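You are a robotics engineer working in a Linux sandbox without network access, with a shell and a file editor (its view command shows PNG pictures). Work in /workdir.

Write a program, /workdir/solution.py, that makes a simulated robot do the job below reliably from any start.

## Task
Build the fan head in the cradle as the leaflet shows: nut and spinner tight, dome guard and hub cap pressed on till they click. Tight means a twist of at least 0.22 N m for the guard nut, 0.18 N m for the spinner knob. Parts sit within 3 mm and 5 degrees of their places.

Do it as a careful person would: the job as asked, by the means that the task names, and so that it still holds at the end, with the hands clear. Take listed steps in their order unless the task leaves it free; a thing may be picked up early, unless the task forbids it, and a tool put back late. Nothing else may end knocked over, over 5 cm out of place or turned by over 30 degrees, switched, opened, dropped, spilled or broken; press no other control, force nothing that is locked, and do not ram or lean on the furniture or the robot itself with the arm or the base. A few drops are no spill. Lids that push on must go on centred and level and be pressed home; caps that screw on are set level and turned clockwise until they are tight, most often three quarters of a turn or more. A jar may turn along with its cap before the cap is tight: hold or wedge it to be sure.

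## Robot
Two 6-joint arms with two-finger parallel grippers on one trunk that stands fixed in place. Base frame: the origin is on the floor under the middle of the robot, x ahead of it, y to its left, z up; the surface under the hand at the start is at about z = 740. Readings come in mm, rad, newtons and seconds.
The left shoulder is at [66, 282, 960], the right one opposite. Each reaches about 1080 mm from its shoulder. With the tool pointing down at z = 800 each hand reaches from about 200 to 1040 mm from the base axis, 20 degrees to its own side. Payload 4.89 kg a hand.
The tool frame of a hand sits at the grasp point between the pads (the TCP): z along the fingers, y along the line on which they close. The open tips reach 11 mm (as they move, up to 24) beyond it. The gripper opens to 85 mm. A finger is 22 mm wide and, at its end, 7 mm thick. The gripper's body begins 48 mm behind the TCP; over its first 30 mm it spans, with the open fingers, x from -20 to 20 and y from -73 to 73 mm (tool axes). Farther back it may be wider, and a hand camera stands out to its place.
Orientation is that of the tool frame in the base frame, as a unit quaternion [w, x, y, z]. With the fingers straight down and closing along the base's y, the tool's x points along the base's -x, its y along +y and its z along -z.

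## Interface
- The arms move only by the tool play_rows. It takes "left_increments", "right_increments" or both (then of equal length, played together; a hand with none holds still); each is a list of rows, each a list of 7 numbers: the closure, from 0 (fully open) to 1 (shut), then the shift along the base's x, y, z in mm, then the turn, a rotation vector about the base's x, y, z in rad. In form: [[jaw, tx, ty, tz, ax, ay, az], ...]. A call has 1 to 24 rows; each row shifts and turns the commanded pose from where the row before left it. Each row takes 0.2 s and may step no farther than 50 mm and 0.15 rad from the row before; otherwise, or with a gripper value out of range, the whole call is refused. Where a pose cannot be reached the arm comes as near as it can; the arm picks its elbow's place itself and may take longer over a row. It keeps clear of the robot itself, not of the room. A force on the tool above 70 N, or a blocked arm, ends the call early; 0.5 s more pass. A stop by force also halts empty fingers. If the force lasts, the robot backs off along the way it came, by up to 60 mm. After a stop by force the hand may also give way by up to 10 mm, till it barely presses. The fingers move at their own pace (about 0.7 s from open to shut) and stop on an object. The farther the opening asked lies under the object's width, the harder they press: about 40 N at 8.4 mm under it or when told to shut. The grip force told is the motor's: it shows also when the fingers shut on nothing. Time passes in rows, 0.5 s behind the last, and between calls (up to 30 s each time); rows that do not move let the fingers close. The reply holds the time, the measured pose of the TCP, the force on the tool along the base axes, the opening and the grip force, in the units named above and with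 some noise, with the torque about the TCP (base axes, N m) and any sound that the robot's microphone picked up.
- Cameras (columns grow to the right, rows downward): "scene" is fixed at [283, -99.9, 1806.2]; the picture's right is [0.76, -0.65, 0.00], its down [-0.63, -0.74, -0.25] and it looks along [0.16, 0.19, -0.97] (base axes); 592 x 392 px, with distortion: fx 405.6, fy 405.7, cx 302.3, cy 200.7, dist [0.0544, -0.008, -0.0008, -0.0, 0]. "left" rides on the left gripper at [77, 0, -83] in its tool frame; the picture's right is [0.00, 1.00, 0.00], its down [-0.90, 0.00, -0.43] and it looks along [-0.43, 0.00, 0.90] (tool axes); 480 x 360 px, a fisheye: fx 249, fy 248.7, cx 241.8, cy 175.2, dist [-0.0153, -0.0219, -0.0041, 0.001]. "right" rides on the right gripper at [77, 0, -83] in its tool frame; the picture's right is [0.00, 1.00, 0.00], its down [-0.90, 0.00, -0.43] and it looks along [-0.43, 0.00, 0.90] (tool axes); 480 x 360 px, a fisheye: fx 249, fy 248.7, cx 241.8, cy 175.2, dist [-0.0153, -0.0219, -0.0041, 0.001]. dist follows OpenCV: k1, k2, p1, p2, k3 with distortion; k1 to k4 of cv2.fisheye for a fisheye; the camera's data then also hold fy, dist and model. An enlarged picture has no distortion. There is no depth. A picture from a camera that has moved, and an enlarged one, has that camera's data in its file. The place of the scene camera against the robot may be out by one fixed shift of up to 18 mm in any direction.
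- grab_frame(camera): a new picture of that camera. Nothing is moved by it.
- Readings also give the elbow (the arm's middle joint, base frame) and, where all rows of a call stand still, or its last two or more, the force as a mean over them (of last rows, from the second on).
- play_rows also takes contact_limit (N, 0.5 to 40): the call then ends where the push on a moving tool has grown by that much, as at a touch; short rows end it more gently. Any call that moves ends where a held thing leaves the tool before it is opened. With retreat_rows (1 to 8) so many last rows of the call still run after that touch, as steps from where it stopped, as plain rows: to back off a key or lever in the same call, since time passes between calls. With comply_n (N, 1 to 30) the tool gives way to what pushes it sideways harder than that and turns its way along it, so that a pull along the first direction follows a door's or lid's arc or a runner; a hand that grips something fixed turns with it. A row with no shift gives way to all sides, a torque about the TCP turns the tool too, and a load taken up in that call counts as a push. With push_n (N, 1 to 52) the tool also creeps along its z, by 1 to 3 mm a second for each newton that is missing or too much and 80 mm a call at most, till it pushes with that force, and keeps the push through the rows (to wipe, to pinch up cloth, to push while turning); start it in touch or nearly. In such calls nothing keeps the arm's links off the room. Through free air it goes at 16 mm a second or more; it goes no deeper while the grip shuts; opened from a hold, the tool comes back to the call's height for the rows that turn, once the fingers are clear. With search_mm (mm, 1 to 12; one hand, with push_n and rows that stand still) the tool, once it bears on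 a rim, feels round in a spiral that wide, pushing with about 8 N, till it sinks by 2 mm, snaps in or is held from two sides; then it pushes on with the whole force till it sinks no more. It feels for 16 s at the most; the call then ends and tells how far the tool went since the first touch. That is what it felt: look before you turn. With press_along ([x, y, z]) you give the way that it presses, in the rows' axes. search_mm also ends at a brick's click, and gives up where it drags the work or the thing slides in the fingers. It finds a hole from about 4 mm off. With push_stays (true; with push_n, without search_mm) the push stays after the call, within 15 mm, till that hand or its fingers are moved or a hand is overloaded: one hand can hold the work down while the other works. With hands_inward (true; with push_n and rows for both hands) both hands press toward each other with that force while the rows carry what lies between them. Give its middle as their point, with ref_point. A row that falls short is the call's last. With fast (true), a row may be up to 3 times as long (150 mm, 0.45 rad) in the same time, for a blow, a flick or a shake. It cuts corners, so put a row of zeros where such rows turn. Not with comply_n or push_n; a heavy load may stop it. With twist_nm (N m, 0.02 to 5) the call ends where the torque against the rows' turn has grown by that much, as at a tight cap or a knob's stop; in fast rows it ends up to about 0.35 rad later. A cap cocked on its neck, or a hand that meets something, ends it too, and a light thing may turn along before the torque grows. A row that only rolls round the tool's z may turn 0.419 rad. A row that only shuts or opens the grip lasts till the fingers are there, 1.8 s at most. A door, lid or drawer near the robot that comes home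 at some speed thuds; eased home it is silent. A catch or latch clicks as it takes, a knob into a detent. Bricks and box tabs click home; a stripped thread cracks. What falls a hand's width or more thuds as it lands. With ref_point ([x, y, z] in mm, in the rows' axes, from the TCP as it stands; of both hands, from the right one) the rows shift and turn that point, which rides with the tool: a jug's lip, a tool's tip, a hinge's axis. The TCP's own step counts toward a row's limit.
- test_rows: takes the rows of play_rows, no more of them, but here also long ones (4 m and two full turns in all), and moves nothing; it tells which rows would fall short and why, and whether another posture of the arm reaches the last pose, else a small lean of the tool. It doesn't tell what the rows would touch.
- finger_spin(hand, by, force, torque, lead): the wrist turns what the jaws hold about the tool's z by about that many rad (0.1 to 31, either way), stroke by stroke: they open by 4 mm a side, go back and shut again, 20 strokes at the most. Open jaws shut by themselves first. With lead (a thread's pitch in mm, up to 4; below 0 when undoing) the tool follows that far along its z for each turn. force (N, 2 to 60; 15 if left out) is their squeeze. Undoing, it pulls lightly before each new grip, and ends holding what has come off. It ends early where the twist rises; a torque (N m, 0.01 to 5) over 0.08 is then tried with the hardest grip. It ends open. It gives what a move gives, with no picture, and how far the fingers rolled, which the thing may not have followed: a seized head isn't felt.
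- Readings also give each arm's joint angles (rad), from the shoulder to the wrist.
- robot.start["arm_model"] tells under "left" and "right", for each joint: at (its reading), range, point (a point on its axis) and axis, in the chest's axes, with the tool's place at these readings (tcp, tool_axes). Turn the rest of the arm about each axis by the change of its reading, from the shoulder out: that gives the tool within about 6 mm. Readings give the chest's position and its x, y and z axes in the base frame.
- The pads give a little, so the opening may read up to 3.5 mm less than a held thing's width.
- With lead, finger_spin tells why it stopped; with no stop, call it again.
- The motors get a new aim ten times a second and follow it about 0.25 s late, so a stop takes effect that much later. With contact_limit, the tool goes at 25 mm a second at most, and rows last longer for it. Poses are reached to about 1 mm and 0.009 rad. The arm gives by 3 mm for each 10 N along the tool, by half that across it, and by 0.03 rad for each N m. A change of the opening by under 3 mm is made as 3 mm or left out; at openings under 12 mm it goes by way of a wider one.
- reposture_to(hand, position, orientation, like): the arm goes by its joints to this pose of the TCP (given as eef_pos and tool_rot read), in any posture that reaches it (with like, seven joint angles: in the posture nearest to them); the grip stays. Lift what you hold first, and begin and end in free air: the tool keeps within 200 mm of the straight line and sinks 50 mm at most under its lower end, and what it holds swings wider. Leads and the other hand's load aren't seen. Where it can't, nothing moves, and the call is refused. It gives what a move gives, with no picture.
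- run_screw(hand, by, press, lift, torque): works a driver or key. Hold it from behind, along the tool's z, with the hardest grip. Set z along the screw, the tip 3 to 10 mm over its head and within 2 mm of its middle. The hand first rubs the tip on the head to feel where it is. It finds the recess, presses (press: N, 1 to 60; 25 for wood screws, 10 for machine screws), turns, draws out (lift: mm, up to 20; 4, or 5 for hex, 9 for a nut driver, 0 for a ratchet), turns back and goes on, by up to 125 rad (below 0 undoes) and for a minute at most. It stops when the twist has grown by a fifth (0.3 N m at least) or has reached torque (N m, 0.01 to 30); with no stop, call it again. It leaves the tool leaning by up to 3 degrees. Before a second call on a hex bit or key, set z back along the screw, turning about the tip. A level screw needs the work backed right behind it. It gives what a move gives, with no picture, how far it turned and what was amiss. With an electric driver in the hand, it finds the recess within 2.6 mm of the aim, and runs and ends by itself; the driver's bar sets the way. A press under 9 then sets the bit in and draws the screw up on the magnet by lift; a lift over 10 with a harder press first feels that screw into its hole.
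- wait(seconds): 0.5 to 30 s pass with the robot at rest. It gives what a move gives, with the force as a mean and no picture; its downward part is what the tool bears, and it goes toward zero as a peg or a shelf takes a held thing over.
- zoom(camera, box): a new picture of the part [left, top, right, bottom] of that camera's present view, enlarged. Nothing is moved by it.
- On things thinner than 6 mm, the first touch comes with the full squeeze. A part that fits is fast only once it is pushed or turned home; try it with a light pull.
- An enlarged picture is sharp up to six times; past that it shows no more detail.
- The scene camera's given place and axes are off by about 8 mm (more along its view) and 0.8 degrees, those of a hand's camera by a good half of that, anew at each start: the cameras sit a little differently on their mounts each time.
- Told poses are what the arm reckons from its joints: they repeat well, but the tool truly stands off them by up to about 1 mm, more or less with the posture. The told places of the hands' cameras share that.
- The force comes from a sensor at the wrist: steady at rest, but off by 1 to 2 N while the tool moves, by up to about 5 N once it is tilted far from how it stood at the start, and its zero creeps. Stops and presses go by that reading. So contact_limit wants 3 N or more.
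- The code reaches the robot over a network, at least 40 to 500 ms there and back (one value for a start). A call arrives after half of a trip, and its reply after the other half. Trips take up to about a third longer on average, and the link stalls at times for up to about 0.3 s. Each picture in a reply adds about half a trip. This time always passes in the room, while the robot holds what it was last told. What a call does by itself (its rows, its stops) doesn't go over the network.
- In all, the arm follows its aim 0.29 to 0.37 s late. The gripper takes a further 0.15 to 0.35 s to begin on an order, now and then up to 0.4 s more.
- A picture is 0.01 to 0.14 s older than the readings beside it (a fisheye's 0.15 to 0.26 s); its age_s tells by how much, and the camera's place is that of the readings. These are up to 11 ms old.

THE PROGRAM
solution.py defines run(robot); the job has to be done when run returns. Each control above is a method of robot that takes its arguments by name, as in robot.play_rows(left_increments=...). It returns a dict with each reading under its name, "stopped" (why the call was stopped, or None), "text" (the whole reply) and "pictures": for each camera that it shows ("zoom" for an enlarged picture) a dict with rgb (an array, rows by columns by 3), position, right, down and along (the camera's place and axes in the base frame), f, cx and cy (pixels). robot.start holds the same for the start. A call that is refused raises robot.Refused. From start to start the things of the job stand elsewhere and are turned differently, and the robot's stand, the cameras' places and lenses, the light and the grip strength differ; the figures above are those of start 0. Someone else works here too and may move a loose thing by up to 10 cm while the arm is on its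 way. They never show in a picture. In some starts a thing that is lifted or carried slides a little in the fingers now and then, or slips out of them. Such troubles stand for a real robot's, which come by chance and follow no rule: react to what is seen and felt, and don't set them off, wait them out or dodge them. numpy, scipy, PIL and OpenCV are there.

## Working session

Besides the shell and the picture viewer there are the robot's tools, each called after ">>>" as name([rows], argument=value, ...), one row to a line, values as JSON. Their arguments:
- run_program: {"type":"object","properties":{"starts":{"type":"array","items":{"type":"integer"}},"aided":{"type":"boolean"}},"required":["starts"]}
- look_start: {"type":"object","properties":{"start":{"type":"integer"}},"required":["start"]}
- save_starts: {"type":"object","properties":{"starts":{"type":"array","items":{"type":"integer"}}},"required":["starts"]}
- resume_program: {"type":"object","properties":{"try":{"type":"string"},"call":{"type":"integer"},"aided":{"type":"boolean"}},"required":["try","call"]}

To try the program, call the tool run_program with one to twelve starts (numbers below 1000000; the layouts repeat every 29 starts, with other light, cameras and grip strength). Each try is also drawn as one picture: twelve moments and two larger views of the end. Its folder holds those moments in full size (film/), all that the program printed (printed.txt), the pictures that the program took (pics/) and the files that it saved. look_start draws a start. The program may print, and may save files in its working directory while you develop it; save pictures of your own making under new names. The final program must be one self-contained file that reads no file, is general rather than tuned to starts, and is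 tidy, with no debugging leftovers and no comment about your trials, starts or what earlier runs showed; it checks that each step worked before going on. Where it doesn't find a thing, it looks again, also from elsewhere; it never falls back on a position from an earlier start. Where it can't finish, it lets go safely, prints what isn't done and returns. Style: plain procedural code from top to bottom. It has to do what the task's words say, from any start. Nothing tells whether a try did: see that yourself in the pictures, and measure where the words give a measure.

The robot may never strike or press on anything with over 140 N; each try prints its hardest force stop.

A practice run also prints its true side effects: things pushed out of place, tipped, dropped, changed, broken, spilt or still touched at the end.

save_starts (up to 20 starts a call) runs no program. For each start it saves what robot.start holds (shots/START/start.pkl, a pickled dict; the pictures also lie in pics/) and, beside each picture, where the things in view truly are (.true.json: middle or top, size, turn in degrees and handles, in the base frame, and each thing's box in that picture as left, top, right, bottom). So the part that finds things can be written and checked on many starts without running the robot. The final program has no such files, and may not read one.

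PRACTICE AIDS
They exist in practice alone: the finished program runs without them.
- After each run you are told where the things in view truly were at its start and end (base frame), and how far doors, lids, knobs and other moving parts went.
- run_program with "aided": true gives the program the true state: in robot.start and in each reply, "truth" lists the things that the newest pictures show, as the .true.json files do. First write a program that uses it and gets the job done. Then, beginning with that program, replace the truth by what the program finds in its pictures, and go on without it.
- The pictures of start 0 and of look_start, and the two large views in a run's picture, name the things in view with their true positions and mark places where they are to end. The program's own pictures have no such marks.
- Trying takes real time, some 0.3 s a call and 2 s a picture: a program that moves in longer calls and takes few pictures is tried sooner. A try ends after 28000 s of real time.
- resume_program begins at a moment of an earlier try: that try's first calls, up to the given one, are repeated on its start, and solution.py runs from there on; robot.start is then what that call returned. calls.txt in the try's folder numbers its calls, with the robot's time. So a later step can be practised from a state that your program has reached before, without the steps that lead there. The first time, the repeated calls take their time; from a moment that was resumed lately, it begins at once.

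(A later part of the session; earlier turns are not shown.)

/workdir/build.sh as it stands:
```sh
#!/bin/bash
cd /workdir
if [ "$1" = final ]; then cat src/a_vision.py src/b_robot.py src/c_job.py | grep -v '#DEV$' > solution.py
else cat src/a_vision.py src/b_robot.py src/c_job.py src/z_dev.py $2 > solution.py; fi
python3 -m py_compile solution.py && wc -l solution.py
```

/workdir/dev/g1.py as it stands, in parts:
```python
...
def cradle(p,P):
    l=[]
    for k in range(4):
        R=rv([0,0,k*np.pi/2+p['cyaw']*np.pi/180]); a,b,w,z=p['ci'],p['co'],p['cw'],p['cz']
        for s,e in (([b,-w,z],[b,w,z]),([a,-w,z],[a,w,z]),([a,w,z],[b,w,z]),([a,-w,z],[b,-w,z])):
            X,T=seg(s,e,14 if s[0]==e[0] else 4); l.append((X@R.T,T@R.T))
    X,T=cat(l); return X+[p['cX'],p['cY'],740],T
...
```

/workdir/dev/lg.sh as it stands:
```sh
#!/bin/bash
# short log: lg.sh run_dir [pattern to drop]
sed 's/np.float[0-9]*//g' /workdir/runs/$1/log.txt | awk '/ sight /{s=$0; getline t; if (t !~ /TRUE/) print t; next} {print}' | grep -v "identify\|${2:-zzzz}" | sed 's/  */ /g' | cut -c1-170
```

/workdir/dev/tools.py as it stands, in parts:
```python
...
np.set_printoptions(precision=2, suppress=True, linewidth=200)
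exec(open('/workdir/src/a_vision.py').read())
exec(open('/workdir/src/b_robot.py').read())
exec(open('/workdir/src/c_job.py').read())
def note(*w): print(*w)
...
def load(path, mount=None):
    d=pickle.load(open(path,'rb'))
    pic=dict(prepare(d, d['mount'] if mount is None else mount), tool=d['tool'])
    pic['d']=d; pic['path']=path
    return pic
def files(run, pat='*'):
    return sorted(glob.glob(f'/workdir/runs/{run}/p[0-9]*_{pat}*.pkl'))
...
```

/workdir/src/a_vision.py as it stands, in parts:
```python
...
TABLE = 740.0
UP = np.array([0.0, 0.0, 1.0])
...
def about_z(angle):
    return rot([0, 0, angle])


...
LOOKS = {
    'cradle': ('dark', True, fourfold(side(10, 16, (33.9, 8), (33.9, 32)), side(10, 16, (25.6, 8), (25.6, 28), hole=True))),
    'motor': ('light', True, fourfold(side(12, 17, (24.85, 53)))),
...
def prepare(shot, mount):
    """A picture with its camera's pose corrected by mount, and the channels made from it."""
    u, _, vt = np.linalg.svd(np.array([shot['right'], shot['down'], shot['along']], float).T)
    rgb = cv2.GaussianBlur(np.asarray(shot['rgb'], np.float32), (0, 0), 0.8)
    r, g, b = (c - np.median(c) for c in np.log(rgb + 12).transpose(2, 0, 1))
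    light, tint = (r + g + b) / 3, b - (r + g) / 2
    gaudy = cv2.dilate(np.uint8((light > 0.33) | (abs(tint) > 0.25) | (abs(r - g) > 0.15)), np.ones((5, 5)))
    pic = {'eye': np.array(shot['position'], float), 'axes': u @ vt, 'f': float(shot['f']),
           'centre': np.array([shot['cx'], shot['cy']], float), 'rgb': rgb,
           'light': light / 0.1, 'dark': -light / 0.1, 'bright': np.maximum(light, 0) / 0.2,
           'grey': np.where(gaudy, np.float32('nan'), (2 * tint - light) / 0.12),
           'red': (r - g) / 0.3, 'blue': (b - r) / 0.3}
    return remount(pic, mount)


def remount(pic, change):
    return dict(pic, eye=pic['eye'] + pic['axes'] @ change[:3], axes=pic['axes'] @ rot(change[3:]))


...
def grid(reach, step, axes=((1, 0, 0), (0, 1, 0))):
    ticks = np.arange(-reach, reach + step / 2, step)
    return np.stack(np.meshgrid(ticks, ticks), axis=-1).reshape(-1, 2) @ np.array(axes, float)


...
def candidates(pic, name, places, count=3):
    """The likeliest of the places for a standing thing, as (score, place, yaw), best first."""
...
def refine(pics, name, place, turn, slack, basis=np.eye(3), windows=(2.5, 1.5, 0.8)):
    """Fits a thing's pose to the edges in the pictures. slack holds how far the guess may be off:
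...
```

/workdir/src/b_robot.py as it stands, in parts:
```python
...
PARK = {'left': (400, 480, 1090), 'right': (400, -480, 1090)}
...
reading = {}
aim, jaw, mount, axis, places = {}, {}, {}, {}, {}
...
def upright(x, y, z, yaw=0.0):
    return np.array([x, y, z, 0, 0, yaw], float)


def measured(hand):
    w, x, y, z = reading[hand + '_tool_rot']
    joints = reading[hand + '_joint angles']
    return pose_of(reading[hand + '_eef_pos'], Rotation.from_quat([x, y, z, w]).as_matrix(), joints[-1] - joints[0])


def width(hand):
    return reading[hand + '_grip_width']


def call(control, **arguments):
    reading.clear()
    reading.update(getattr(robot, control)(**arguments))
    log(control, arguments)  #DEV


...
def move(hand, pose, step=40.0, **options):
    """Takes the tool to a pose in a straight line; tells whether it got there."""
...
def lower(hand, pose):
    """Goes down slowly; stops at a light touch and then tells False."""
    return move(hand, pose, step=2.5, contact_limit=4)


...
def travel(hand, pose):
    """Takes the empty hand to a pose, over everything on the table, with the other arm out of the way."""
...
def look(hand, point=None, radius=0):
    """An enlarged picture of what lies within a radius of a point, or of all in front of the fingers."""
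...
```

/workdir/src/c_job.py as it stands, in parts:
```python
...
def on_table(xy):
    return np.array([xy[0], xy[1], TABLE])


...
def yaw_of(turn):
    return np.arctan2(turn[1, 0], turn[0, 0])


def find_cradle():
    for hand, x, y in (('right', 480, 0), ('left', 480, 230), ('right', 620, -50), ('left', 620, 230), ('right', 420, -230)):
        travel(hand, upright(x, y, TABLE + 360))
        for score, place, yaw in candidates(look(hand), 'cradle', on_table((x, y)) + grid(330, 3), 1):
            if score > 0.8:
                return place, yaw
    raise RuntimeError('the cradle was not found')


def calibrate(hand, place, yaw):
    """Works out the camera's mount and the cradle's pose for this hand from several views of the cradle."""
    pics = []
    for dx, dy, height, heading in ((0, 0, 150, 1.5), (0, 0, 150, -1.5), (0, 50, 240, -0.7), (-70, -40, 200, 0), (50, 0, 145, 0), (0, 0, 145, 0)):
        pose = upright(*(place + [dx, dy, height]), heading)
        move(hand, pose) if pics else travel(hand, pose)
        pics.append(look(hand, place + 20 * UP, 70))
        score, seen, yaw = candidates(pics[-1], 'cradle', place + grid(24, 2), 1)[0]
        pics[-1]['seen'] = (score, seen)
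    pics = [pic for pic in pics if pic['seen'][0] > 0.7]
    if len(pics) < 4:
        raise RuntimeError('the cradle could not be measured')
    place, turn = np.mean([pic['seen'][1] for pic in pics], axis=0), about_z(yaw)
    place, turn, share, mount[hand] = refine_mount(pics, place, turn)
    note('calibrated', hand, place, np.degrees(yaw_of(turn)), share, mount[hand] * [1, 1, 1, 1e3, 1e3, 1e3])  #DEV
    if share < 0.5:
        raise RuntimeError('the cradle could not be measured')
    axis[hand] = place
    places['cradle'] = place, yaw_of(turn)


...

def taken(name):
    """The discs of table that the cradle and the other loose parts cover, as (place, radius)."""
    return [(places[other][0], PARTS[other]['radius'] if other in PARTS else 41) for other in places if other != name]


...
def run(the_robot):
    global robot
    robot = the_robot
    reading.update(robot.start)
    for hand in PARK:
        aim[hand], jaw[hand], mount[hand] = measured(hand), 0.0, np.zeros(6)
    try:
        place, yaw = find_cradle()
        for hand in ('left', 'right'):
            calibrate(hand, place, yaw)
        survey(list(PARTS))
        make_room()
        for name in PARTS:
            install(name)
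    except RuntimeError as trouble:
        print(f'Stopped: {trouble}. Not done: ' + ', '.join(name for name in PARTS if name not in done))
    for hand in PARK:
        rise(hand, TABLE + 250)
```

View /workdir/dev/m1.png

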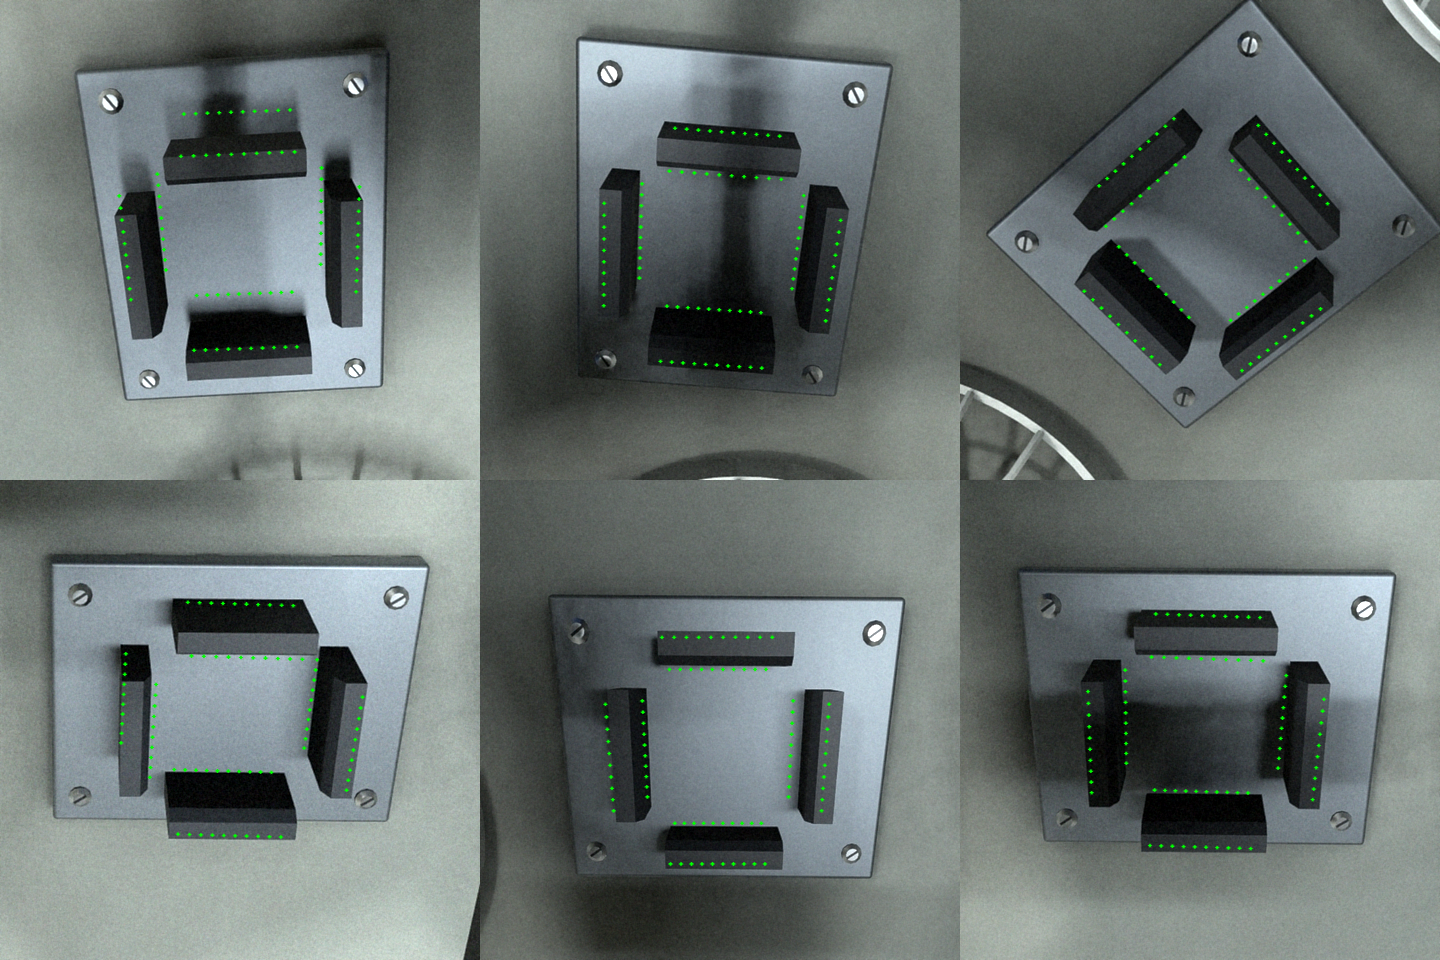

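```bash
cd /workdir && python3 - <<'E'
import re
p='src/a_vision.py'; s=open(p).read()
s=s.replace("""    'cradle': ('dark', True,""","""    'cradle': ('black', True,""")
s=s.replace("""'light': light / 0.1, 'dark': -light / 0.1, 'bright'""","""'light': light / 0.1, 'dark': -light / 0.1, 'black': -light / 0.3, 'bright'""")
open(p,'w').write(s)
p='src/c_job.py'; s=open(p).read()
a=s.index("def calibrate("); b=s.index("def taken(")
s=s[:a]+'''def calibrate(hand, place):
    """Works out the camera's mount and the cradle's pose for this hand from several views of the cradle."""
    pics = []
    for dx, dy, height, heading in ((0, 0, 150, 1.5), (0, 0, 150, -1.5), (0, 50, 240, -0.7), (-70, -40, 200, 0), (50, 0, 145, 0), (0, 0, 145, 0),
                                    (0, 0, 170, -1.2), (0, 0, 170, 1.2), (20, 30, 190, 0.5)):
        pose = upright(*(place + [dx, dy, height]), heading)
        move(hand, pose) if pics else travel(hand, pose)
        pic = look(hand, place + 20 * UP, 70)
        pics.append(dict(pic, fit=fit_cradle(pic, place)))
        good = [pic for pic in pics if pic['fit'][2] > 0.75]
        if len(pics) >= 6 and len(good) >= 5:
            centre, turn, share, errors = refine_mount(good)
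            note('calibrated', hand, centre, np.degrees(yaw_of(turn)), share, errors * [1, 1, 1, 1e3, 1e3, 1e3])  #DEV
            if share > 0.75:
                axis[hand], mount[hand], places['cradle'] = centre, errors, (centre, yaw_of(turn))
                return
    raise RuntimeError('the cradle could not be measured')


def fit_cradle(pic, place):
    """Where a picture from an uncalibrated camera shows the cradle."""
    guesses = [found for height in (-10, -5, 0, 5, 10) for found in candidates(pic, 'cradle', place + height * UP + grid(24, 2), 1)]
    return max((refine([pic], 'cradle', at, about_z(yaw), [2, 2, 4, 0, 0, 0.05]) for _, at, yaw in guesses), key=lambda fit: fit[2])


def refine_mount(pics):
    """Fits the mount first to where each picture shows the cradle, then to the cradle's edges."""
    rows = [np.hstack([np.eye(3, 2), -pic['axes'], -np.cross(pic['axes'].T, pic['fit'][0] - pic['eye']).T]) for pic in pics]
    misses = [pic['fit'][0] - TABLE * UP for pic in pics]
    prior = np.diag([0, 0, 0.1, 0.1, 0.1, 100, 100, 100])
    x = np.linalg.lstsq(np.vstack([*rows, prior]), np.concatenate([*misses, np.zeros(8)]), rcond=None)[0]
    place, turn, share, rest = refine([remount(pic, x[2:]) for pic in pics], 'cradle', on_table(x[:2]), pics[-1]['fit'][1],
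                                      [5, 5, 0, 0, 0, 0.05, 3, 3, 3, 0.005, 0.005, 0.005])
    return place, turn, share, x[2:] + rest


'''+s[b:]
s=s.replace("""            if score > 0.8:
                return place, yaw
""","""            if score > 0.75:
                return place
""").replace("place, yaw = find_cradle()","place = find_cradle()").replace("calibrate(hand, place, yaw)","calibrate(hand, place)")
s=s.replace("for score, place, yaw in candidates(look(hand), 'cradle'","for score, place, _ in candidates(look(hand), 'cradle'")
open(p,'w').write(s)
E
cat > dev/v9.py <<'E'
exec(open('/workdir/dev/tools.py').read())
import time
for run in sys.argv[1:]:
  fs=files(run); cal=[f for f in fs if 'calibrate' in f]
  for f in fs:
    if 'find_cradle' in f:
        p=load(f); print(run,'find',[(round(float(s),2),pl) for s,pl,_ in candidates(p,'cradle',on_table(p['tool'][0])+grid(330,3),2)])
  for h in 'lr':
    pics=[p for p in map(load,cal) if p['d']['hand'][0]==h]
    if not pics: continue
    place=pics[0]['d']['state']['place']
    t=time.time()
    for p in pics: p['fit']=fit_cradle(p,place)
    a,turn,share,m=refine_mount([p for p in pics if p['fit'][2]>.75])
    print('  ',h,np.array([p['fit'][2] for p in pics]),a[:2],round(np.degrees(yaw_of(turn)),2),round(share,2),m*[1,1,1,1e3,1e3,1e3],round(time.time()-t,1))
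E
python3 dev/v9.py 026_start{1,2,3,4,5,6,7,8} 025_start{0,1}; ls runs/022_start29 | head -20
```

```text
026_start1 find [(0.92, array([541.3, -32.8, 740. ])), (0.67, array([534.1, -32.8, 740. ]))]
   l [0.96 0.88 1.   1.   0.84 0.9 ] [540.64 -29.71] 0.13 0.85 [-1.5   4.09  2.29  2.6   3.67  2.33] 0.7
   r [0.89 0.97 1.   0.96 0.89 0.96] [540.21 -29.48] -0.03 0.9 [-0.38 -0.14  6.76  4.57  6.82  3.68] 0.7
026_start2 find [(0.94, array([535. ,  68.6, 740. ])), (0.43, array([ 583.2, -116.6,  740. ]))]
   l [1.   0.96 1.   1.   0.94 0.96] [539.02  69.13] -0.02 0.98 [-1.59  2.14 -1.3   3.19  5.07 -0.16] 0.7
   r [0.97 0.99 1.   1.   0.89 0.99] [539.81  69.29] -0.06 0.98 [-3.14  0.85 -4.44 -9.32  5.58 -2.2 ] 0.7
026_start3 find [(0.92, array([587.5, 120.3, 740. ])), (0.52, array([580.1, 112.9, 740. ]))]
   l [1.   0.99 1.   1.   0.99 0.97] [589.28 120.95] -0.12 0.99 [ 4.25 -0.43 -1.08  2.56 -1.21 -9.46] 0.7
   r [0.96 0.99 1.   1.   1.   0.94] [589.42 120.7 ] 0.02 0.98 [ 2.89  1.03  9.68  0.39 -0.23  1.58] 0.7
026_start4 find [(0.97, array([439.3,  74.1, 740. ])), (0.41, array([ 544.3, -141.9,  740. ]))]
   l [0.97 0.96 1.   0.99 0.94 0.93] [439.28  70.14] 0.11 0.96 [ 1.78  1.81  0.65  0.68 -1.1   5.48] 0.6
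   r [1.   1.   1.   1.   0.95 0.9 ] [440.52  69.62] -0.14 0.98 [-4.67 -2.69  4.94 -3.54  0.51  6.59] 0.6
026_start5 find [(0.96, array([449.2, 164.1, 740. ])), (0.77, array([449.2, 156.9, 740. ]))]
   l [0.96 1.   1.   1.   0.93 0.97] [439.03 171.04] -0.09 0.98 [-1.37  0.14 -4.18 -4.01  4.95 -1.71] 0.6
   r [1.   1.   1.   1.   1.   0.99] [440.23 170.88] 0.09 1.0 [  7.81 -10.12  -2.86  -3.83  -1.96  -1.99] 0.7
026_start6 find [(0.92, array([541.1, -30.9, 740. ])), (0.37, array([ 571.7, -222.9,  740. ]))]
   l [0.96 0.85 1.   1.   0.88 0.94] [540.49 -30.95] -0.17 0.93 [-1.38  3.73  6.18 -9.6   7.8  10.23] 0.6
   r [0.94 0.96 1.   1.   0.93 0.94] [540.56 -30.34] -0.08 0.96 [ 0.96 -2.55  8.93 -2.08 -1.93 -8.54] 0.6
026_start7 find [(0.94, array([436.3,  16.9, 740. ])), (0.37, array([ 484.3, -209.5,  740. ]))]
   l [0.96 0.97 1.   1.   0.95 0.91] [439.15  21.23] -0.19 0.96 [ 3.52  8.31  5.28  3.45 -1.81  9.4 ] 0.7
   r [0.97 0.99 1.   1.   0.9  0.99] [439.57  20.94] -0.04 0.98 [ -0.5   -1.41  -1.54 -13.32  10.12   1.06] 0.7
026_start8 find [(0.89, array([487.7,  74.6, 740. ])), (0.4, array([ 552.9, -119.6,  740. ]))]
   l [1.   0.91 1.   1.   0.94 0.95] [490.14  69.44] -0.03 0.96 [-1.3  -4.87  0.63 -6.43  6.39 -4.1 ] 0.6
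   r [0.97 0.97 1.   1.   0.9  0.97] [490.16  70.03] 0.19 0.97 [-1.   -0.98  7.44 -4.32 -8.09 -7.51] 0.6
025_start0 find [(0.83, array([495.9, -31.7, 740. ])), (0.33, array([ 569.5, -236.5,  740. ]))]
   l [0.91 0.86 1.   1.   0.84 0.82] [489.17 -29.83] 0.16 0.91 [ 0.39  1.44 -2.82  1.79 -4.96  1.81] 0.6
   r [0.97 0.96 1.   0.99 0.89 0.91] [489.57 -30.62] 0.2 0.95 [-0.85 -5.45 -6.36 -0.88  0.83 -2.05] 0.7
025_start1 find [(0.92, array([541.4, -32.9, 740. ])), (0.67, array([534.2, -32.9, 740. ]))]
   l [0.95 0.88 1.   1.   0.85 0.9 ] [540.59 -29.68] 0.09 0.92 [-1.61  3.91  1.82  1.22  4.22  2.51] 0.7
   r [0.86 0.97 1.   0.96 0.89 0.96] [540.13 -29.47] 0.31 0.92 [ 0.37  0.07  7.23  5.41  4.5  -2.84] 0.7
calls.txt
film
film.png
l0.pkl
l1.pkl
l2.pkl
l3.pkl
pics
printed.txt
r0.pkl
r1.pkl
r2.pkl
r3.pkl
solution.py
```

```bash
cd /workdir && sed -i 's/if score > 0.75:/if score > 0.68:/' src/c_job.py && grep -n "" runs/026_start4/calls.txt | awk -F'[ ]+' '1' | sed -n '95,135p' | cut -c1-200; dev/lg.sh 026_start5 | head -40; dev/lg.sh 026_start2 | grep "seat\|in hand" | head -20
```

```text
95:95 169.3 s play_rows
96:96 172.1 s play_rows
97:97 173.4 s play_rows
98:98 175.5 s play_rows
99:99 177.4 s play_rows
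100:100 182.1 s play_rows
101:101 183.8 s play_rows
102:102 186.1 s play_rows
103:103 187.8 s play_rows
104:104 187.9 s zoom
105:105 188.1 s test_rows
106:106 189.8 s play_rows
107:107 191.2 s play_rows
108:108 192.7 s play_rows
109:109 196.0 s play_rows
110:110 196.1 s zoom
111:111 197.5 s play_rows
112:112 203.0 s play_rows
113:113 204.7 s play_rows
114:114 206.7 s play_rows
115:115 208.3 s play_rows
116:116 210.8 s play_rows
117:117 212.0 s play_rows
118:118 212.1 s zoom
119:119 213.5 s play_rows
120:120 217.0 s play_rows
121:121 218.3 s play_rows
122:122 219.8 s play_rows
123:123 221.2 s play_rows
124:124 222.1 s play_rows
125:125 222.2 s zoom
126:126 224.0 s play_rows
127:127 226.0 s play_rows
128:128 227.3 s play_rows
129:129 227.4 s zoom
130:130 227.6 s test_rows
131:131 229.5 s play_rows
132:132 231.2 s play_rows
133:133 233.1 s play_rows
134:134 236.4 s play_rows
135:135 236.5 s zoom
[ 42.5] calibrated left [439.03 171.04 740. ] -0.1 0.97 [-1.36 0.16 -4.17 -3.94 4.88 -1.69]
[ 76.1] calibrated right [440.23 170.88 740. ] 0.1 1.0 [ 7.82 -10.1 -2.86 -3.75 -1.99 -2.06]
[ 108.6] moving guard nut from [438.3 263.6 740. ] to [320.23 300.88 740. ]
[ 144.7] HELD guard nut [ -1.06 0.18 17.4 0. 114.16] tool [437.3 265.8 893.4 0. -0. -1.05] w 39.5
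[ 157.7] moving spinner knob from [547.4 197.8 740. ] to [480.23 340.88 740. ]
[ 182.3] HELD spinner knob [ -0.76 0.34 18.4 0. -157. ] tool [547.2 197.7 786.4 -0. -0. 0. ] w 26.2
[ 220.5] HELD fan motor [ 0.25 0.05 24.9 0. 147. ] tool [332.2 161. 873.9 -0. -0. 0. ] w 19.2
[ 222.9] in hand motor was [ 0.86 0.35 82.2 ] now [ 0.96 0.24 81.99] shares 0.62 0.62 tilt [-0.41 -0.37] yaw 90.14 at [439.08 170.98 792.11]
 TRUE ([440.0, 171.0], [792.0, 906.0], 'tilt', 0, 'yaw', -180.0)
[ 226.8] seat motor (0, 0) foot 28.4 of 8 at [ 0.12 -0.46 28.42] F [-0.9, -1.4, -4.1] [-0.01, -0.07, 0.01]
[ 228.4] in hand motor was [ 0.96 0.24 81.99] now [ 0.85 -0.04 81.88] shares 0.56 0.68 tilt [ 0.26 -0.32] yaw 90.82 at [439.24 171.37 786.63]
 TRUE ([441.0, 172.0], [786.0, 901.0], 'tilt', 1, 'yaw', -180.0)
[ 233.9] seat motor (0, 0) foot 13.9 of 8 at [ 0.38 -0.63 13.95] F [-0.1, -0.9, -3.4] [0.01, -0.02, 0.02]
[ 240.1] seat motor [1.8 0. ] foot 16.0 of 8 at [ 0.9 0.04 16.03] F [-0.5, -0.6, -3.3] [0.0, -0.07, 0.02]
[ 245.3] seat motor [0.9 1.56] foot 30.0 of 8 at [ 1.71 1.28 30.03] F [-0.6, -0.8, -2.9] [-0.01, -0.08, 0.0]
[ 250.5] seat motor [-0.9 1.56] foot 30.3 of 8 at [-0.32 1. 30.34] F [-0.3, -1.8, -2.9] [-0.11, -0.04, -0.01]
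[ 255.6] seat motor [-1.8 0. ] foot 30.0 of 8 at [-0.51 0.85 30.02] F [-0.3, -1.5, -2.8] [-0.03, -0.1, 0.03]
[ 257.1] in hand motor was [ 0.85 -0.04 81.88] now [ 0.89 0.17 81.86] shares 0.68 0.62 tilt [-0.1 -0.15] yaw 90.57 at [436.79 171.63 786.65]
 TRUE ([438.0, 172.0], [785.0, 901.0], 'tilt', 2, 'yaw', 179.0)
[ 260.9] seat motor [-0.9 -1.56] foot 31.8 of 8 at [-2.17 -1.29 31.76] F [-0.2, -0.2, -3.0] [0.04, -0.07, 0.02]
[ 262.5] in hand motor was [ 0.89 0.17 81.86] now [ 1.01 0.06 82. ] shares 0.65 0.68 tilt [ 0.28 -0.17] yaw 89.63 at [437.06 169.85 786.22]
 TRUE ([438.0, 170.0], [785.0, 901.0], 'tilt', 2, 'yaw', 179.0)
[ 266.6] seat motor [ 0.9 -1.56] foot 28.2 of 8 at [ 1.11 -1.1 28.21] F [-0.4, 0.4, -3.5] [0.05, -0.03, 0.02]
[ 271.6] HELD fan motor [ 0.68 -0.37 25.11 3. 146.37] tool [443.6 171.8 852.1 -0. 0.01 0.57] w 19.2
[ 271.6] seat motor [3.6 0. ] foot 30.1 of 8 at [ 2.95 -0.12 30.11] F [-0.8, -0.2, -3.8] [0.03, -0.13, 0.01]
[ 276.8] seat motor [2.91 2.12] foot 30.3 of 8 at [ 2.92 0.86 30.32] F [-0.7, -0.5, -3.0] [-0.03, -0.09, 0.01]
[ 281.6] seat motor [1.11 3.42] foot 33.2 of 8 at [ 2.07 3.85 33.2 ] F [-0.6, -0.3, -2.6] [0.06, -0.13, 0.0]
[ 286.4] seat motor [-1.11 3.42] foot 33.5 of 8 at [-1.16 3.27 33.52] F [-0.2, 0.1, -2.7] [-0.01, -0.08, 0.01]
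[ 287.9] in hand motor was [ 1.01 0.06 82. ] now [ 1.05 0.2 82.17] shares 0.68 0.72 tilt [0.24 0.29] yaw 90.41 at [437.46 174.59 785.94]
 TRUE ([439.0, 175.0], [784.0, 901.0], 'tilt', 3, 'yaw', 179.0)
[ 291.8] seat motor [-2.91 2.12] foot 31.4 of 8 at [-2.69 1.83 31.43] F [0.0, -1.1, -2.9] [0.05, -0.01, 0.01]
[ 293.3] in hand motor was [ 1.05 0.2 82.17] now [ 0.94 0.1 82.07] shares 0.68 0.68 tilt [ 0.16 -0.35] yaw 90.09 at [435.85 173.51 786.13]
 TRUE ([437.0, 174.0], [785.0, 901.0], 'tilt', 2, 'yaw', 179.0)
[ 297.2] seat motor [-3.6 0. ] foot 31.8 of 8 at [-3.74 0.18 31.83] F [-0.7, -0.3, -3.0] [0.05, -0.13, 0.01]
[ 302.1] seat motor [-2.91 -2.12] foot 31.6 of 8 at [-2.5 -1.97 31.63] F [0.2, 0.1, -2.4] [0.0, 0.0, 0.01]
[ 307.0] seat motor [-1.11 -3.42] foot 32.4 of 8 at [-1.5 -3.77 32.43] F [0.2, -0.4, -2.6] [0.04, -0.04, 0.02]
[ 311.8] seat motor [ 1.11 -3.42] foot 32.2 of 8 at [ 1.6 -3.37 32.23] F [0.0, -0.3, -3.0] [0.0, -0.01, 0.01]
[ 316.9] seat motor [ 2.91 -2.12] foot 28.9 of 8 at [ 2.08 -0.96 28.93] F [-0.3, 0.0, -3.9] [0.22, -0.02, 0.02]
[ 322.2] END [] 9.88
[ 188.0] in hand motor was [ 0.37 -0.29 82.4 ] now [ 0.05 -0.46 82.09] shares 0.89 0.89 tilt [-0.24 -0.23] yaw 0.42 at [539.96 68.07 792.41]
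[ 193.9] seat motor (0, 0) foot 7.9 of 8 at [1.28 0.39 7.91] F [0.7, -0.2, -2.7] [-0.03, 0.06, 0.01]
[ 230.9] in hand bowl guard was [-1.11 79.02 54.78] now [-0.02 77.4 55.07] shares 0.88 0.9 tilt [ 0.05 -0.23] yaw -0.57 at [537.58 68.1 881.53]
[ 240.7] seat bowl guard (0, 0) foot 62.7 of 63 at [ 0.06 -0.72 62.73] F [0.6, -1.0, 0.0] [-0.05, 0.06, -0.01]
[ 277.2] in hand guard nut was [ 0.17 -0.23 24.2 ] now [-0.09 -1.03 24.32] shares 0.97 0.96 tilt [-0.02 0.04] yaw -0.0 at [539.29 68.92 881.48]
[ 284.9] seat guard nut (0, 0) foot 77.1 of 74 at [ 0.03 0.19 77.08] F [0.4, 0.1, -0.3] [-0.02, 0.04, -0.01]
[ 286.7] in hand guard nut was [-0.09 -1.03 24.32] now [-0.36 -0.68 24.22] shares 0.95 0.95 tilt [-0.11 0.1 ] yaw -0.0 at [539.56 69.47 876.48]
[ 294.5] seat guard nut (0, 0) foot 76.9 of 74 at [ 0.25 -0.1 76.88] F [0.3, 0.0, -0.3] [0.02, 0.03, -0.01]
[ 303.5] seat guard nut [1.8 0. ] foot 77.8 of 74 at [ 1.45 0.29 77.78] F [0.3, -0.4, 0.3] [0.0, 0.11, 0.01]
[ 312.5] seat guard nut [0.9 1.56] foot 76.4 of 74 at [ 0.59 0.9 76.39] F [1.0, -0.9, -0.7] [-0.04, 0.08, -0.02]
[ 321.6] seat guard nut [-0.9 1.56] foot 77.8 of 74 at [ 0.15 1.25 77.78] F [0.6, -1.1, 0.1] [-0.06, 0.02, 0.0]
[ 330.5] seat guard nut [-1.8 0. ] foot 78.6 of 74 at [-1.39 0.24 78.58] F [2.0, 0.5, 0.2] [-0.04, 0.05, 0.0]
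[ 332.3] in hand guard nut was [-0.36 -0.68 24.22] now [-0.24 -0.79 24.53] shares 0.96 0.96 tilt [ 0.14 -0.21] yaw 0.34 at [536.69 69.5 875.66]
[ 340.0] seat guard nut [-0.9 -1.56] foot 78.2 of 74 at [-1.23 -0.77 78.17] F [2.1, 1.0, 0.1] [-0.03, 0.06, -0.01]
[ 341.8] in hand guard nut was [-0.24 -0.79 24.53] now [-0.36 -1.1 24.53] shares 0.96 0.96 tilt [-0.36 0.13] yaw -0.12 at [537.36 67.35 876.06]
[ 349.5] seat guard nut [ 0.9 -1.56] foot 78.7 of 74 at [ 1.09 -2.03 78.66] F [0.6, 0.6, 0.1] [0.07, 0.1, -0.01]
[ 358.3] seat guard nut [3.6 0. ] foot 79.3 of 74 at [ 3.9 0.13 79.26] F [0.4, -0.3, 0.3] [0.03, 0.04, 0.0]
[ 367.1] seat guard nut [2.91 2.12] foot 78.7 of 74 at [ 2.16 1.88 78.66] F [0.2, -0.6, 0.3] [-0.05, 0.11, 0.01]
[ 375.9] seat guard nut [1.11 3.42] foot 79.2 of 74 at [ 1.09 3.92 79.16] F [0.5, 0.0, 0.7] [-0.01, 0.05, 0.0]
[ 384.7] seat guard nut [-1.11 3.42] foot 79.6 of 74 at [-0.9 2.93 79.56] F [-0.3, -0.3, 0.9] [0.02, -0.05, 0.0]
```

```bash
cd /workdir && grep -n " 291.1\| 323.6\| 403.3" runs/026_start4/calls.txt; grep " 226.8\| 233.9\| 245.3" runs/026_start5/calls.txt; grep " 284.9" runs/026_start2/calls.txt; cat > dev/x_push.py <<'E'


def run(the_robot):
    global robot
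    robot = the_robot
    reading.update(robot.start)
    for hand in PARK:
        aim[hand], jaw[hand], mount[hand] = measured(hand), 1.0, np.zeros(6)
    hand = min(PARK, key=lambda h: aim[h][2])
    start = aim[hand].copy()
    def show(what):
        print(what, round(reading['t'], 1), (measured(hand) - start) * [1, 1, 1, 1e3, 1e3, 1e3], reading[hand + '_ft_force'], reading[hand + '_ft_torque'], width(hand), reading['stopped'], reading.get('heard'),
              [l for l in reading['text'].split('\n') if not l.startswith(('t:', 'left_', 'right_', 'chest'))],
              [(t['centre'], t['tilt'], t['foot_top_z']) for t in reading.get('truth') or [] if t['name'] in ('guard nut', 'fan motor')])
    still = lambda n: {hand + '_increments': [[1.0, 0, 0, 0, 0, 0, 0]] * n}
    call('play_rows', **still(2)); show('start')
    for k in range(3):
        move(hand, start + [0, 0, 8, 0, 0, 0])
        lower(hand, start - [0, 0, 6, 0, 0, 0]); show('touch')
        options = [dict(push_n=12), dict(push_n=12, comply_n=2), dict(push_n=14, search_mm=4)][k]
        call('play_rows', **still(8), **options); show(str(options))
        aim[hand] = measured(hand)
        move(hand, np.array([*aim[hand][:2], start[2] + 8, *aim[hand][3:]]), step=8)
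E
./build.sh dev dev/x_push.py
```

```text
167:167 291.1 s play_rows
180:180 323.6 s play_rows
214:214 403.3 s play_rows
114 226.8 s play_rows
118 233.9 s play_rows
124 245.3 s play_rows
142 284.9 s play_rows
876 solution.py
```

>>> resume_program(try="026_start4", call=167, aided=true)

```text
start 4: the program ran to its end; ended at 319 s after 13 calls; force stops 0; side effects: fan nut is still touched; picture: runs/027_start4/film.png
truly, at the start (base frame, mm): fan motor middle [269.0, 282.0, 797.0], turned -101.0 degrees; bowl guard middle [467.0, 223.0, 759.0], turned -17.0 degrees; fan impeller middle [287.0, 6.0, 754.0], turned -81.0 degrees; guard nut middle [356.0, 397.0, 746.0], turned 43.0 degrees; spinner knob middle [547.0, 76.0, 748.0], turned 139.0 degrees; dome guard middle [531.0, -133.0, 769.0], turned -90.0 degrees; hub cap middle [411.0, -3.0, 746.0], turned -18.0 degrees; leaflet middle [770.0, 77.0, 873.0], turned -91.0 degrees; blue plug middle [435.0, 571.0, 747.0], turned -90.0 degrees; green plug middle [380.0, 571.0, 747.0], turned -90.0 degrees; red plug middle [325.0, 559.0, 747.0], turned -90.0 degrees; yellow plug middle [270.0, 559.0, 747.0], turned -90.0 degrees
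truly, at the end (base frame, mm): fan motor middle [440.0, 70.0, 805.0], turned -90.0 degrees; bowl guard middle [441.0, 70.0, 822.0], turned -27.0 degrees; fan impeller middle [287.0, 6.0, 754.0], turned -81.0 degrees; guard nut middle [436.0, 70.0, 834.0], turned 44.0 degrees; spinner knob middle [401.0, -100.0, 748.0], turned 141.0 degrees; dome guard middle [531.0, -133.0, 769.0], turned -90.0 degrees; hub cap middle [328.0, 207.0, 746.0], turned -81.0 degrees; leaflet middle [770.0, 77.0, 873.0], turned -91.0 degrees
rce on the tool changed by as much as was asked; the commanded pose now lies on the row's line, as far along as the tool got"] [([440.0, 70.0, 805.0], 0, [748.0, 862.0]), ([440.0, 69.0, 825.0], 0, [818.0, 831.0])]
{'push_n': 12} 297.6 [-0.4  0.  -4.9  2.  -0.   0. ] [-1.7, 1.5, 11.3] [0.1, 0.04, 0.02] 38.7 None None ["left joints allow a turn about the tool's z of: [3.491, -2.443]"] [([439.0, 69.0, 805.0], 0, [748.0, 862.0]), ([439.0, 69.0, 820.0], 0, [814.0, 827.0])]
touch 302.2 [ 1.  -0.5 -0.3  0.   0.   0. ] [-0.1, -0.2, 0.2] [0.05, 0.01, 0.01] 38.7 stopped in row 6 (left hand): the force on the tool changed by as much as was asked; the commanded pose now lies on the row's line, as far along as the tool got None ["left joints allow a turn about the tool's z of: [3.491, -2.443]", "stopped in row 6 (left hand): the force on the tool changed by as much as was asked; the commanded pose now lies on the row's line, as far along as the tool got"] [([440.0, 70.0, 805.0], 0, [748.0, 862.0]), ([441.0, 69.0, 825.0], 0, [818.0, 831.0])]
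{'push_n': 12, 'comply_n': 2} 304.5 [ 0.1   0.1  -4.9   2.02 -2.   10.  ] [-2.3, 1.0, 11.1] [0.08, 0.04, 0.0] 38.7 None None ["left joints allow a turn about the tool's z of: [3.491, -2.443]"] [([440.0, 69.0, 805.0], 0, [748.0, 862.0]), ([440.0, 69.0, 820.0], 0, [814.0, 827.0])]
touch 309.4 [-0.5   0.2  -5.   -0.01 -2.   -4.  ] [-0.7, 0.3, -0.4] [-0.04, -0.06, 0.01] 38.7 stopped in row 6 (left hand): the force on the tool changed by as much as was asked; the commanded pose now lies on the row's line, as far along as the tool got None ["left joints allow a turn about the tool's z of: [3.491, -2.443]", "stopped in row 6 (left hand): the force on the tool changed by as much as was asked; the commanded pose now lies on the row's line, as far along as the tool got"] [([439.0, 69.0, 805.0], 0, [748.0, 862.0]), ([440.0, 69.0, 820.0], 0, [814.0, 827.0])]
{'push_n': 14, 'search_mm': 4} 317.3 [ -4.4    0.7   -4.1   -3.98 -18.01   4.  ] [1.3, -1.3, -0.2] [0.12, 0.06, 0.0] 38.7 stopped in row 8 (left hand): it sank and bears again, or is held from two sides; the commanded pose is now the measured one None ["left joints allow a turn about the tool's z of: [3.491, -2.443]", 'the left tool went since the first touch: [-3.8, 0.5, 1.1]', 'stopped in row 8 (left hand): it sank and bears again, or is held from two sides; the commanded pose is now the measured one'] [([437.0, 70.0, 806.0], 4, [748.0, 865.0]), ([436.0, 70.0, 822.0], 4, [813.0, 830.0])]
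```

>>> resume_program(try="026_start5", call=124, aided=true)

```text
start 5: the program ran to its end; ended at 289 s after 13 calls; force stops 0; side effects: fan motor is still touched; picture: runs/028_start5/film.png
truly, at the start (base frame, mm): fan motor middle [333.0, 160.0, 797.0], turned 147.0 degrees; bowl guard middle [374.0, 429.0, 759.0], turned -155.0 degrees; fan impeller middle [291.0, 38.0, 754.0], turned -88.0 degrees; guard nut middle [438.0, 265.0, 746.0], turned 55.0 degrees; spinner knob middle [548.0, 197.0, 748.0], turned -157.0 degrees; dome guard middle [462.0, -75.0, 769.0], turned -91.0 degrees; hub cap middle [283.0, -126.0, 746.0], turned 141.0 degrees; leaflet middle [710.0, 265.0, 873.0], turned -91.0 degrees; blue plug middle [435.0, 671.0, 747.0], turned -90.0 degrees; green plug middle [380.0, 671.0, 747.0], turned -90.0 degrees; red plug middle [325.0, 659.0, 747.0], turned -90.0 degrees
truly, at the end (base frame, mm): fan motor middle [441.0, 168.0, 833.0], turned -179.0 degrees; bowl guard middle [374.0, 429.0, 759.0], turned -155.0 degrees; fan impeller middle [291.0, 38.0, 754.0], turned -88.0 degrees; guard nut middle [320.0, 303.0, 746.0], turned 144.0 degrees; spinner knob middle [481.0, 341.0, 748.0], turned -157.0 degrees; dome guard middle [462.0, -75.0, 769.0], turned -91.0 degrees; hub cap middle [283.0, -126.0, 746.0], turned 141.0 degrees; leaflet middle [710.0, 265.0, 873.0], turned -91.0 degrees
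, -0.03] 19.2 None None ["left joints allow a turn about the tool's z of: [3.84, -2.094]"] [([441.0, 173.0, 827.0], 2, [769.0, 885.0]), ([320.0, 303.0, 746.0], 0, [740.0, 753.0])]
touch 250.2 [0.   0.   0.2  3.28 3.04 0.  ] [-0.6, -1.9, -2.5] [-0.12, -0.09, -0.02] 19.2 stopped in row 6 (left hand): the force on the tool changed by as much as was asked; the commanded pose now lies on the row's line, as far along as the tool got None ["left joints allow a turn about the tool's z of: [3.84, -2.094]", "stopped in row 6 (left hand): the force on the tool changed by as much as was asked; the commanded pose now lies on the row's line, as far along as the tool got"] [([441.0, 173.0, 827.0], 2, [769.0, 885.0]), ([320.0, 303.0, 746.0], 0, [740.0, 753.0])]
{'push_n': 12} 252.8 [  0.2  -0.2 -13.8   0.    0.    0. ] [1.0, -3.6, -1.6] [-0.2, -0.04, 0.1] 19.6 None None ["left joints allow a turn about the tool's z of: [3.84, -2.094]"] [([441.0, 173.0, 813.0], 3, [754.0, 872.0]), ([320.0, 303.0, 746.0], 0, [740.0, 753.0])]
touch 258.6 [ 0.1   0.4  -6.2  -1.92 -0.56  0.  ] [-0.4, -0.7, -2.8] [-0.04, -0.09, 0.03] 19.6 None None ["left joints allow a turn about the tool's z of: [3.84, -2.094]"] [([441.0, 173.0, 821.0], 3, [762.0, 880.0]), ([320.0, 303.0, 746.0], 0, [740.0, 753.0])]
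{'push_n': 12, 'comply_n': 2} 261.1 [ -0.8  -1.3 -21.2  -0.8  -4.4  -0. ] [-2.3, -2.5, 5.9] [0.01, -0.18, 0.04] 19.6 None None ["left joints allow a turn about the tool's z of: [3.84, -2.094]"] [([441.0, 172.0, 806.0], 2, [748.0, 864.0]), ([320.0, 303.0, 746.0], 0, [740.0, 753.0])]
touch 266.7 [-0.1   0.1   0.9   3.28  3.03  1.92] [-0.4, -0.8, -3.1] [0.12, -0.05, 0.02] 19.6 stopped in row 5 (left hand): the force on the tool changed by as much as was asked; the commanded pose now lies on the row's line, as far along as the tool got None ["left joints allow a turn about the tool's z of: [3.84, -2.094]", "stopped in row 5 (left hand): the force on the tool changed by as much as was asked; the commanded pose now lies on the row's line, as far along as the tool got"] [([441.0, 173.0, 828.0], 2, [770.0, 886.0]), ([320.0, 303.0, 746.0], 0, [740.0, 753.0])]
{'push_n': 14, 'search_mm': 4} 286.3 [ -0.8   -3.8  -22.4   12.82   5.88  37.93] [-3.7, 5.8, 7.3] [0.08, -0.05, 0.01] 19.2 None None ["left joints allow a turn about the tool's z of: [3.84, -2.094]", 'the left tool went since the first touch: [-0.6, -2.9, -1.5]'] [([440.0, 169.0, 805.0], 0, [748.0, 862.0]), ([320.0, 303.0, 746.0], 0, [740.0, 753.0])]
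```

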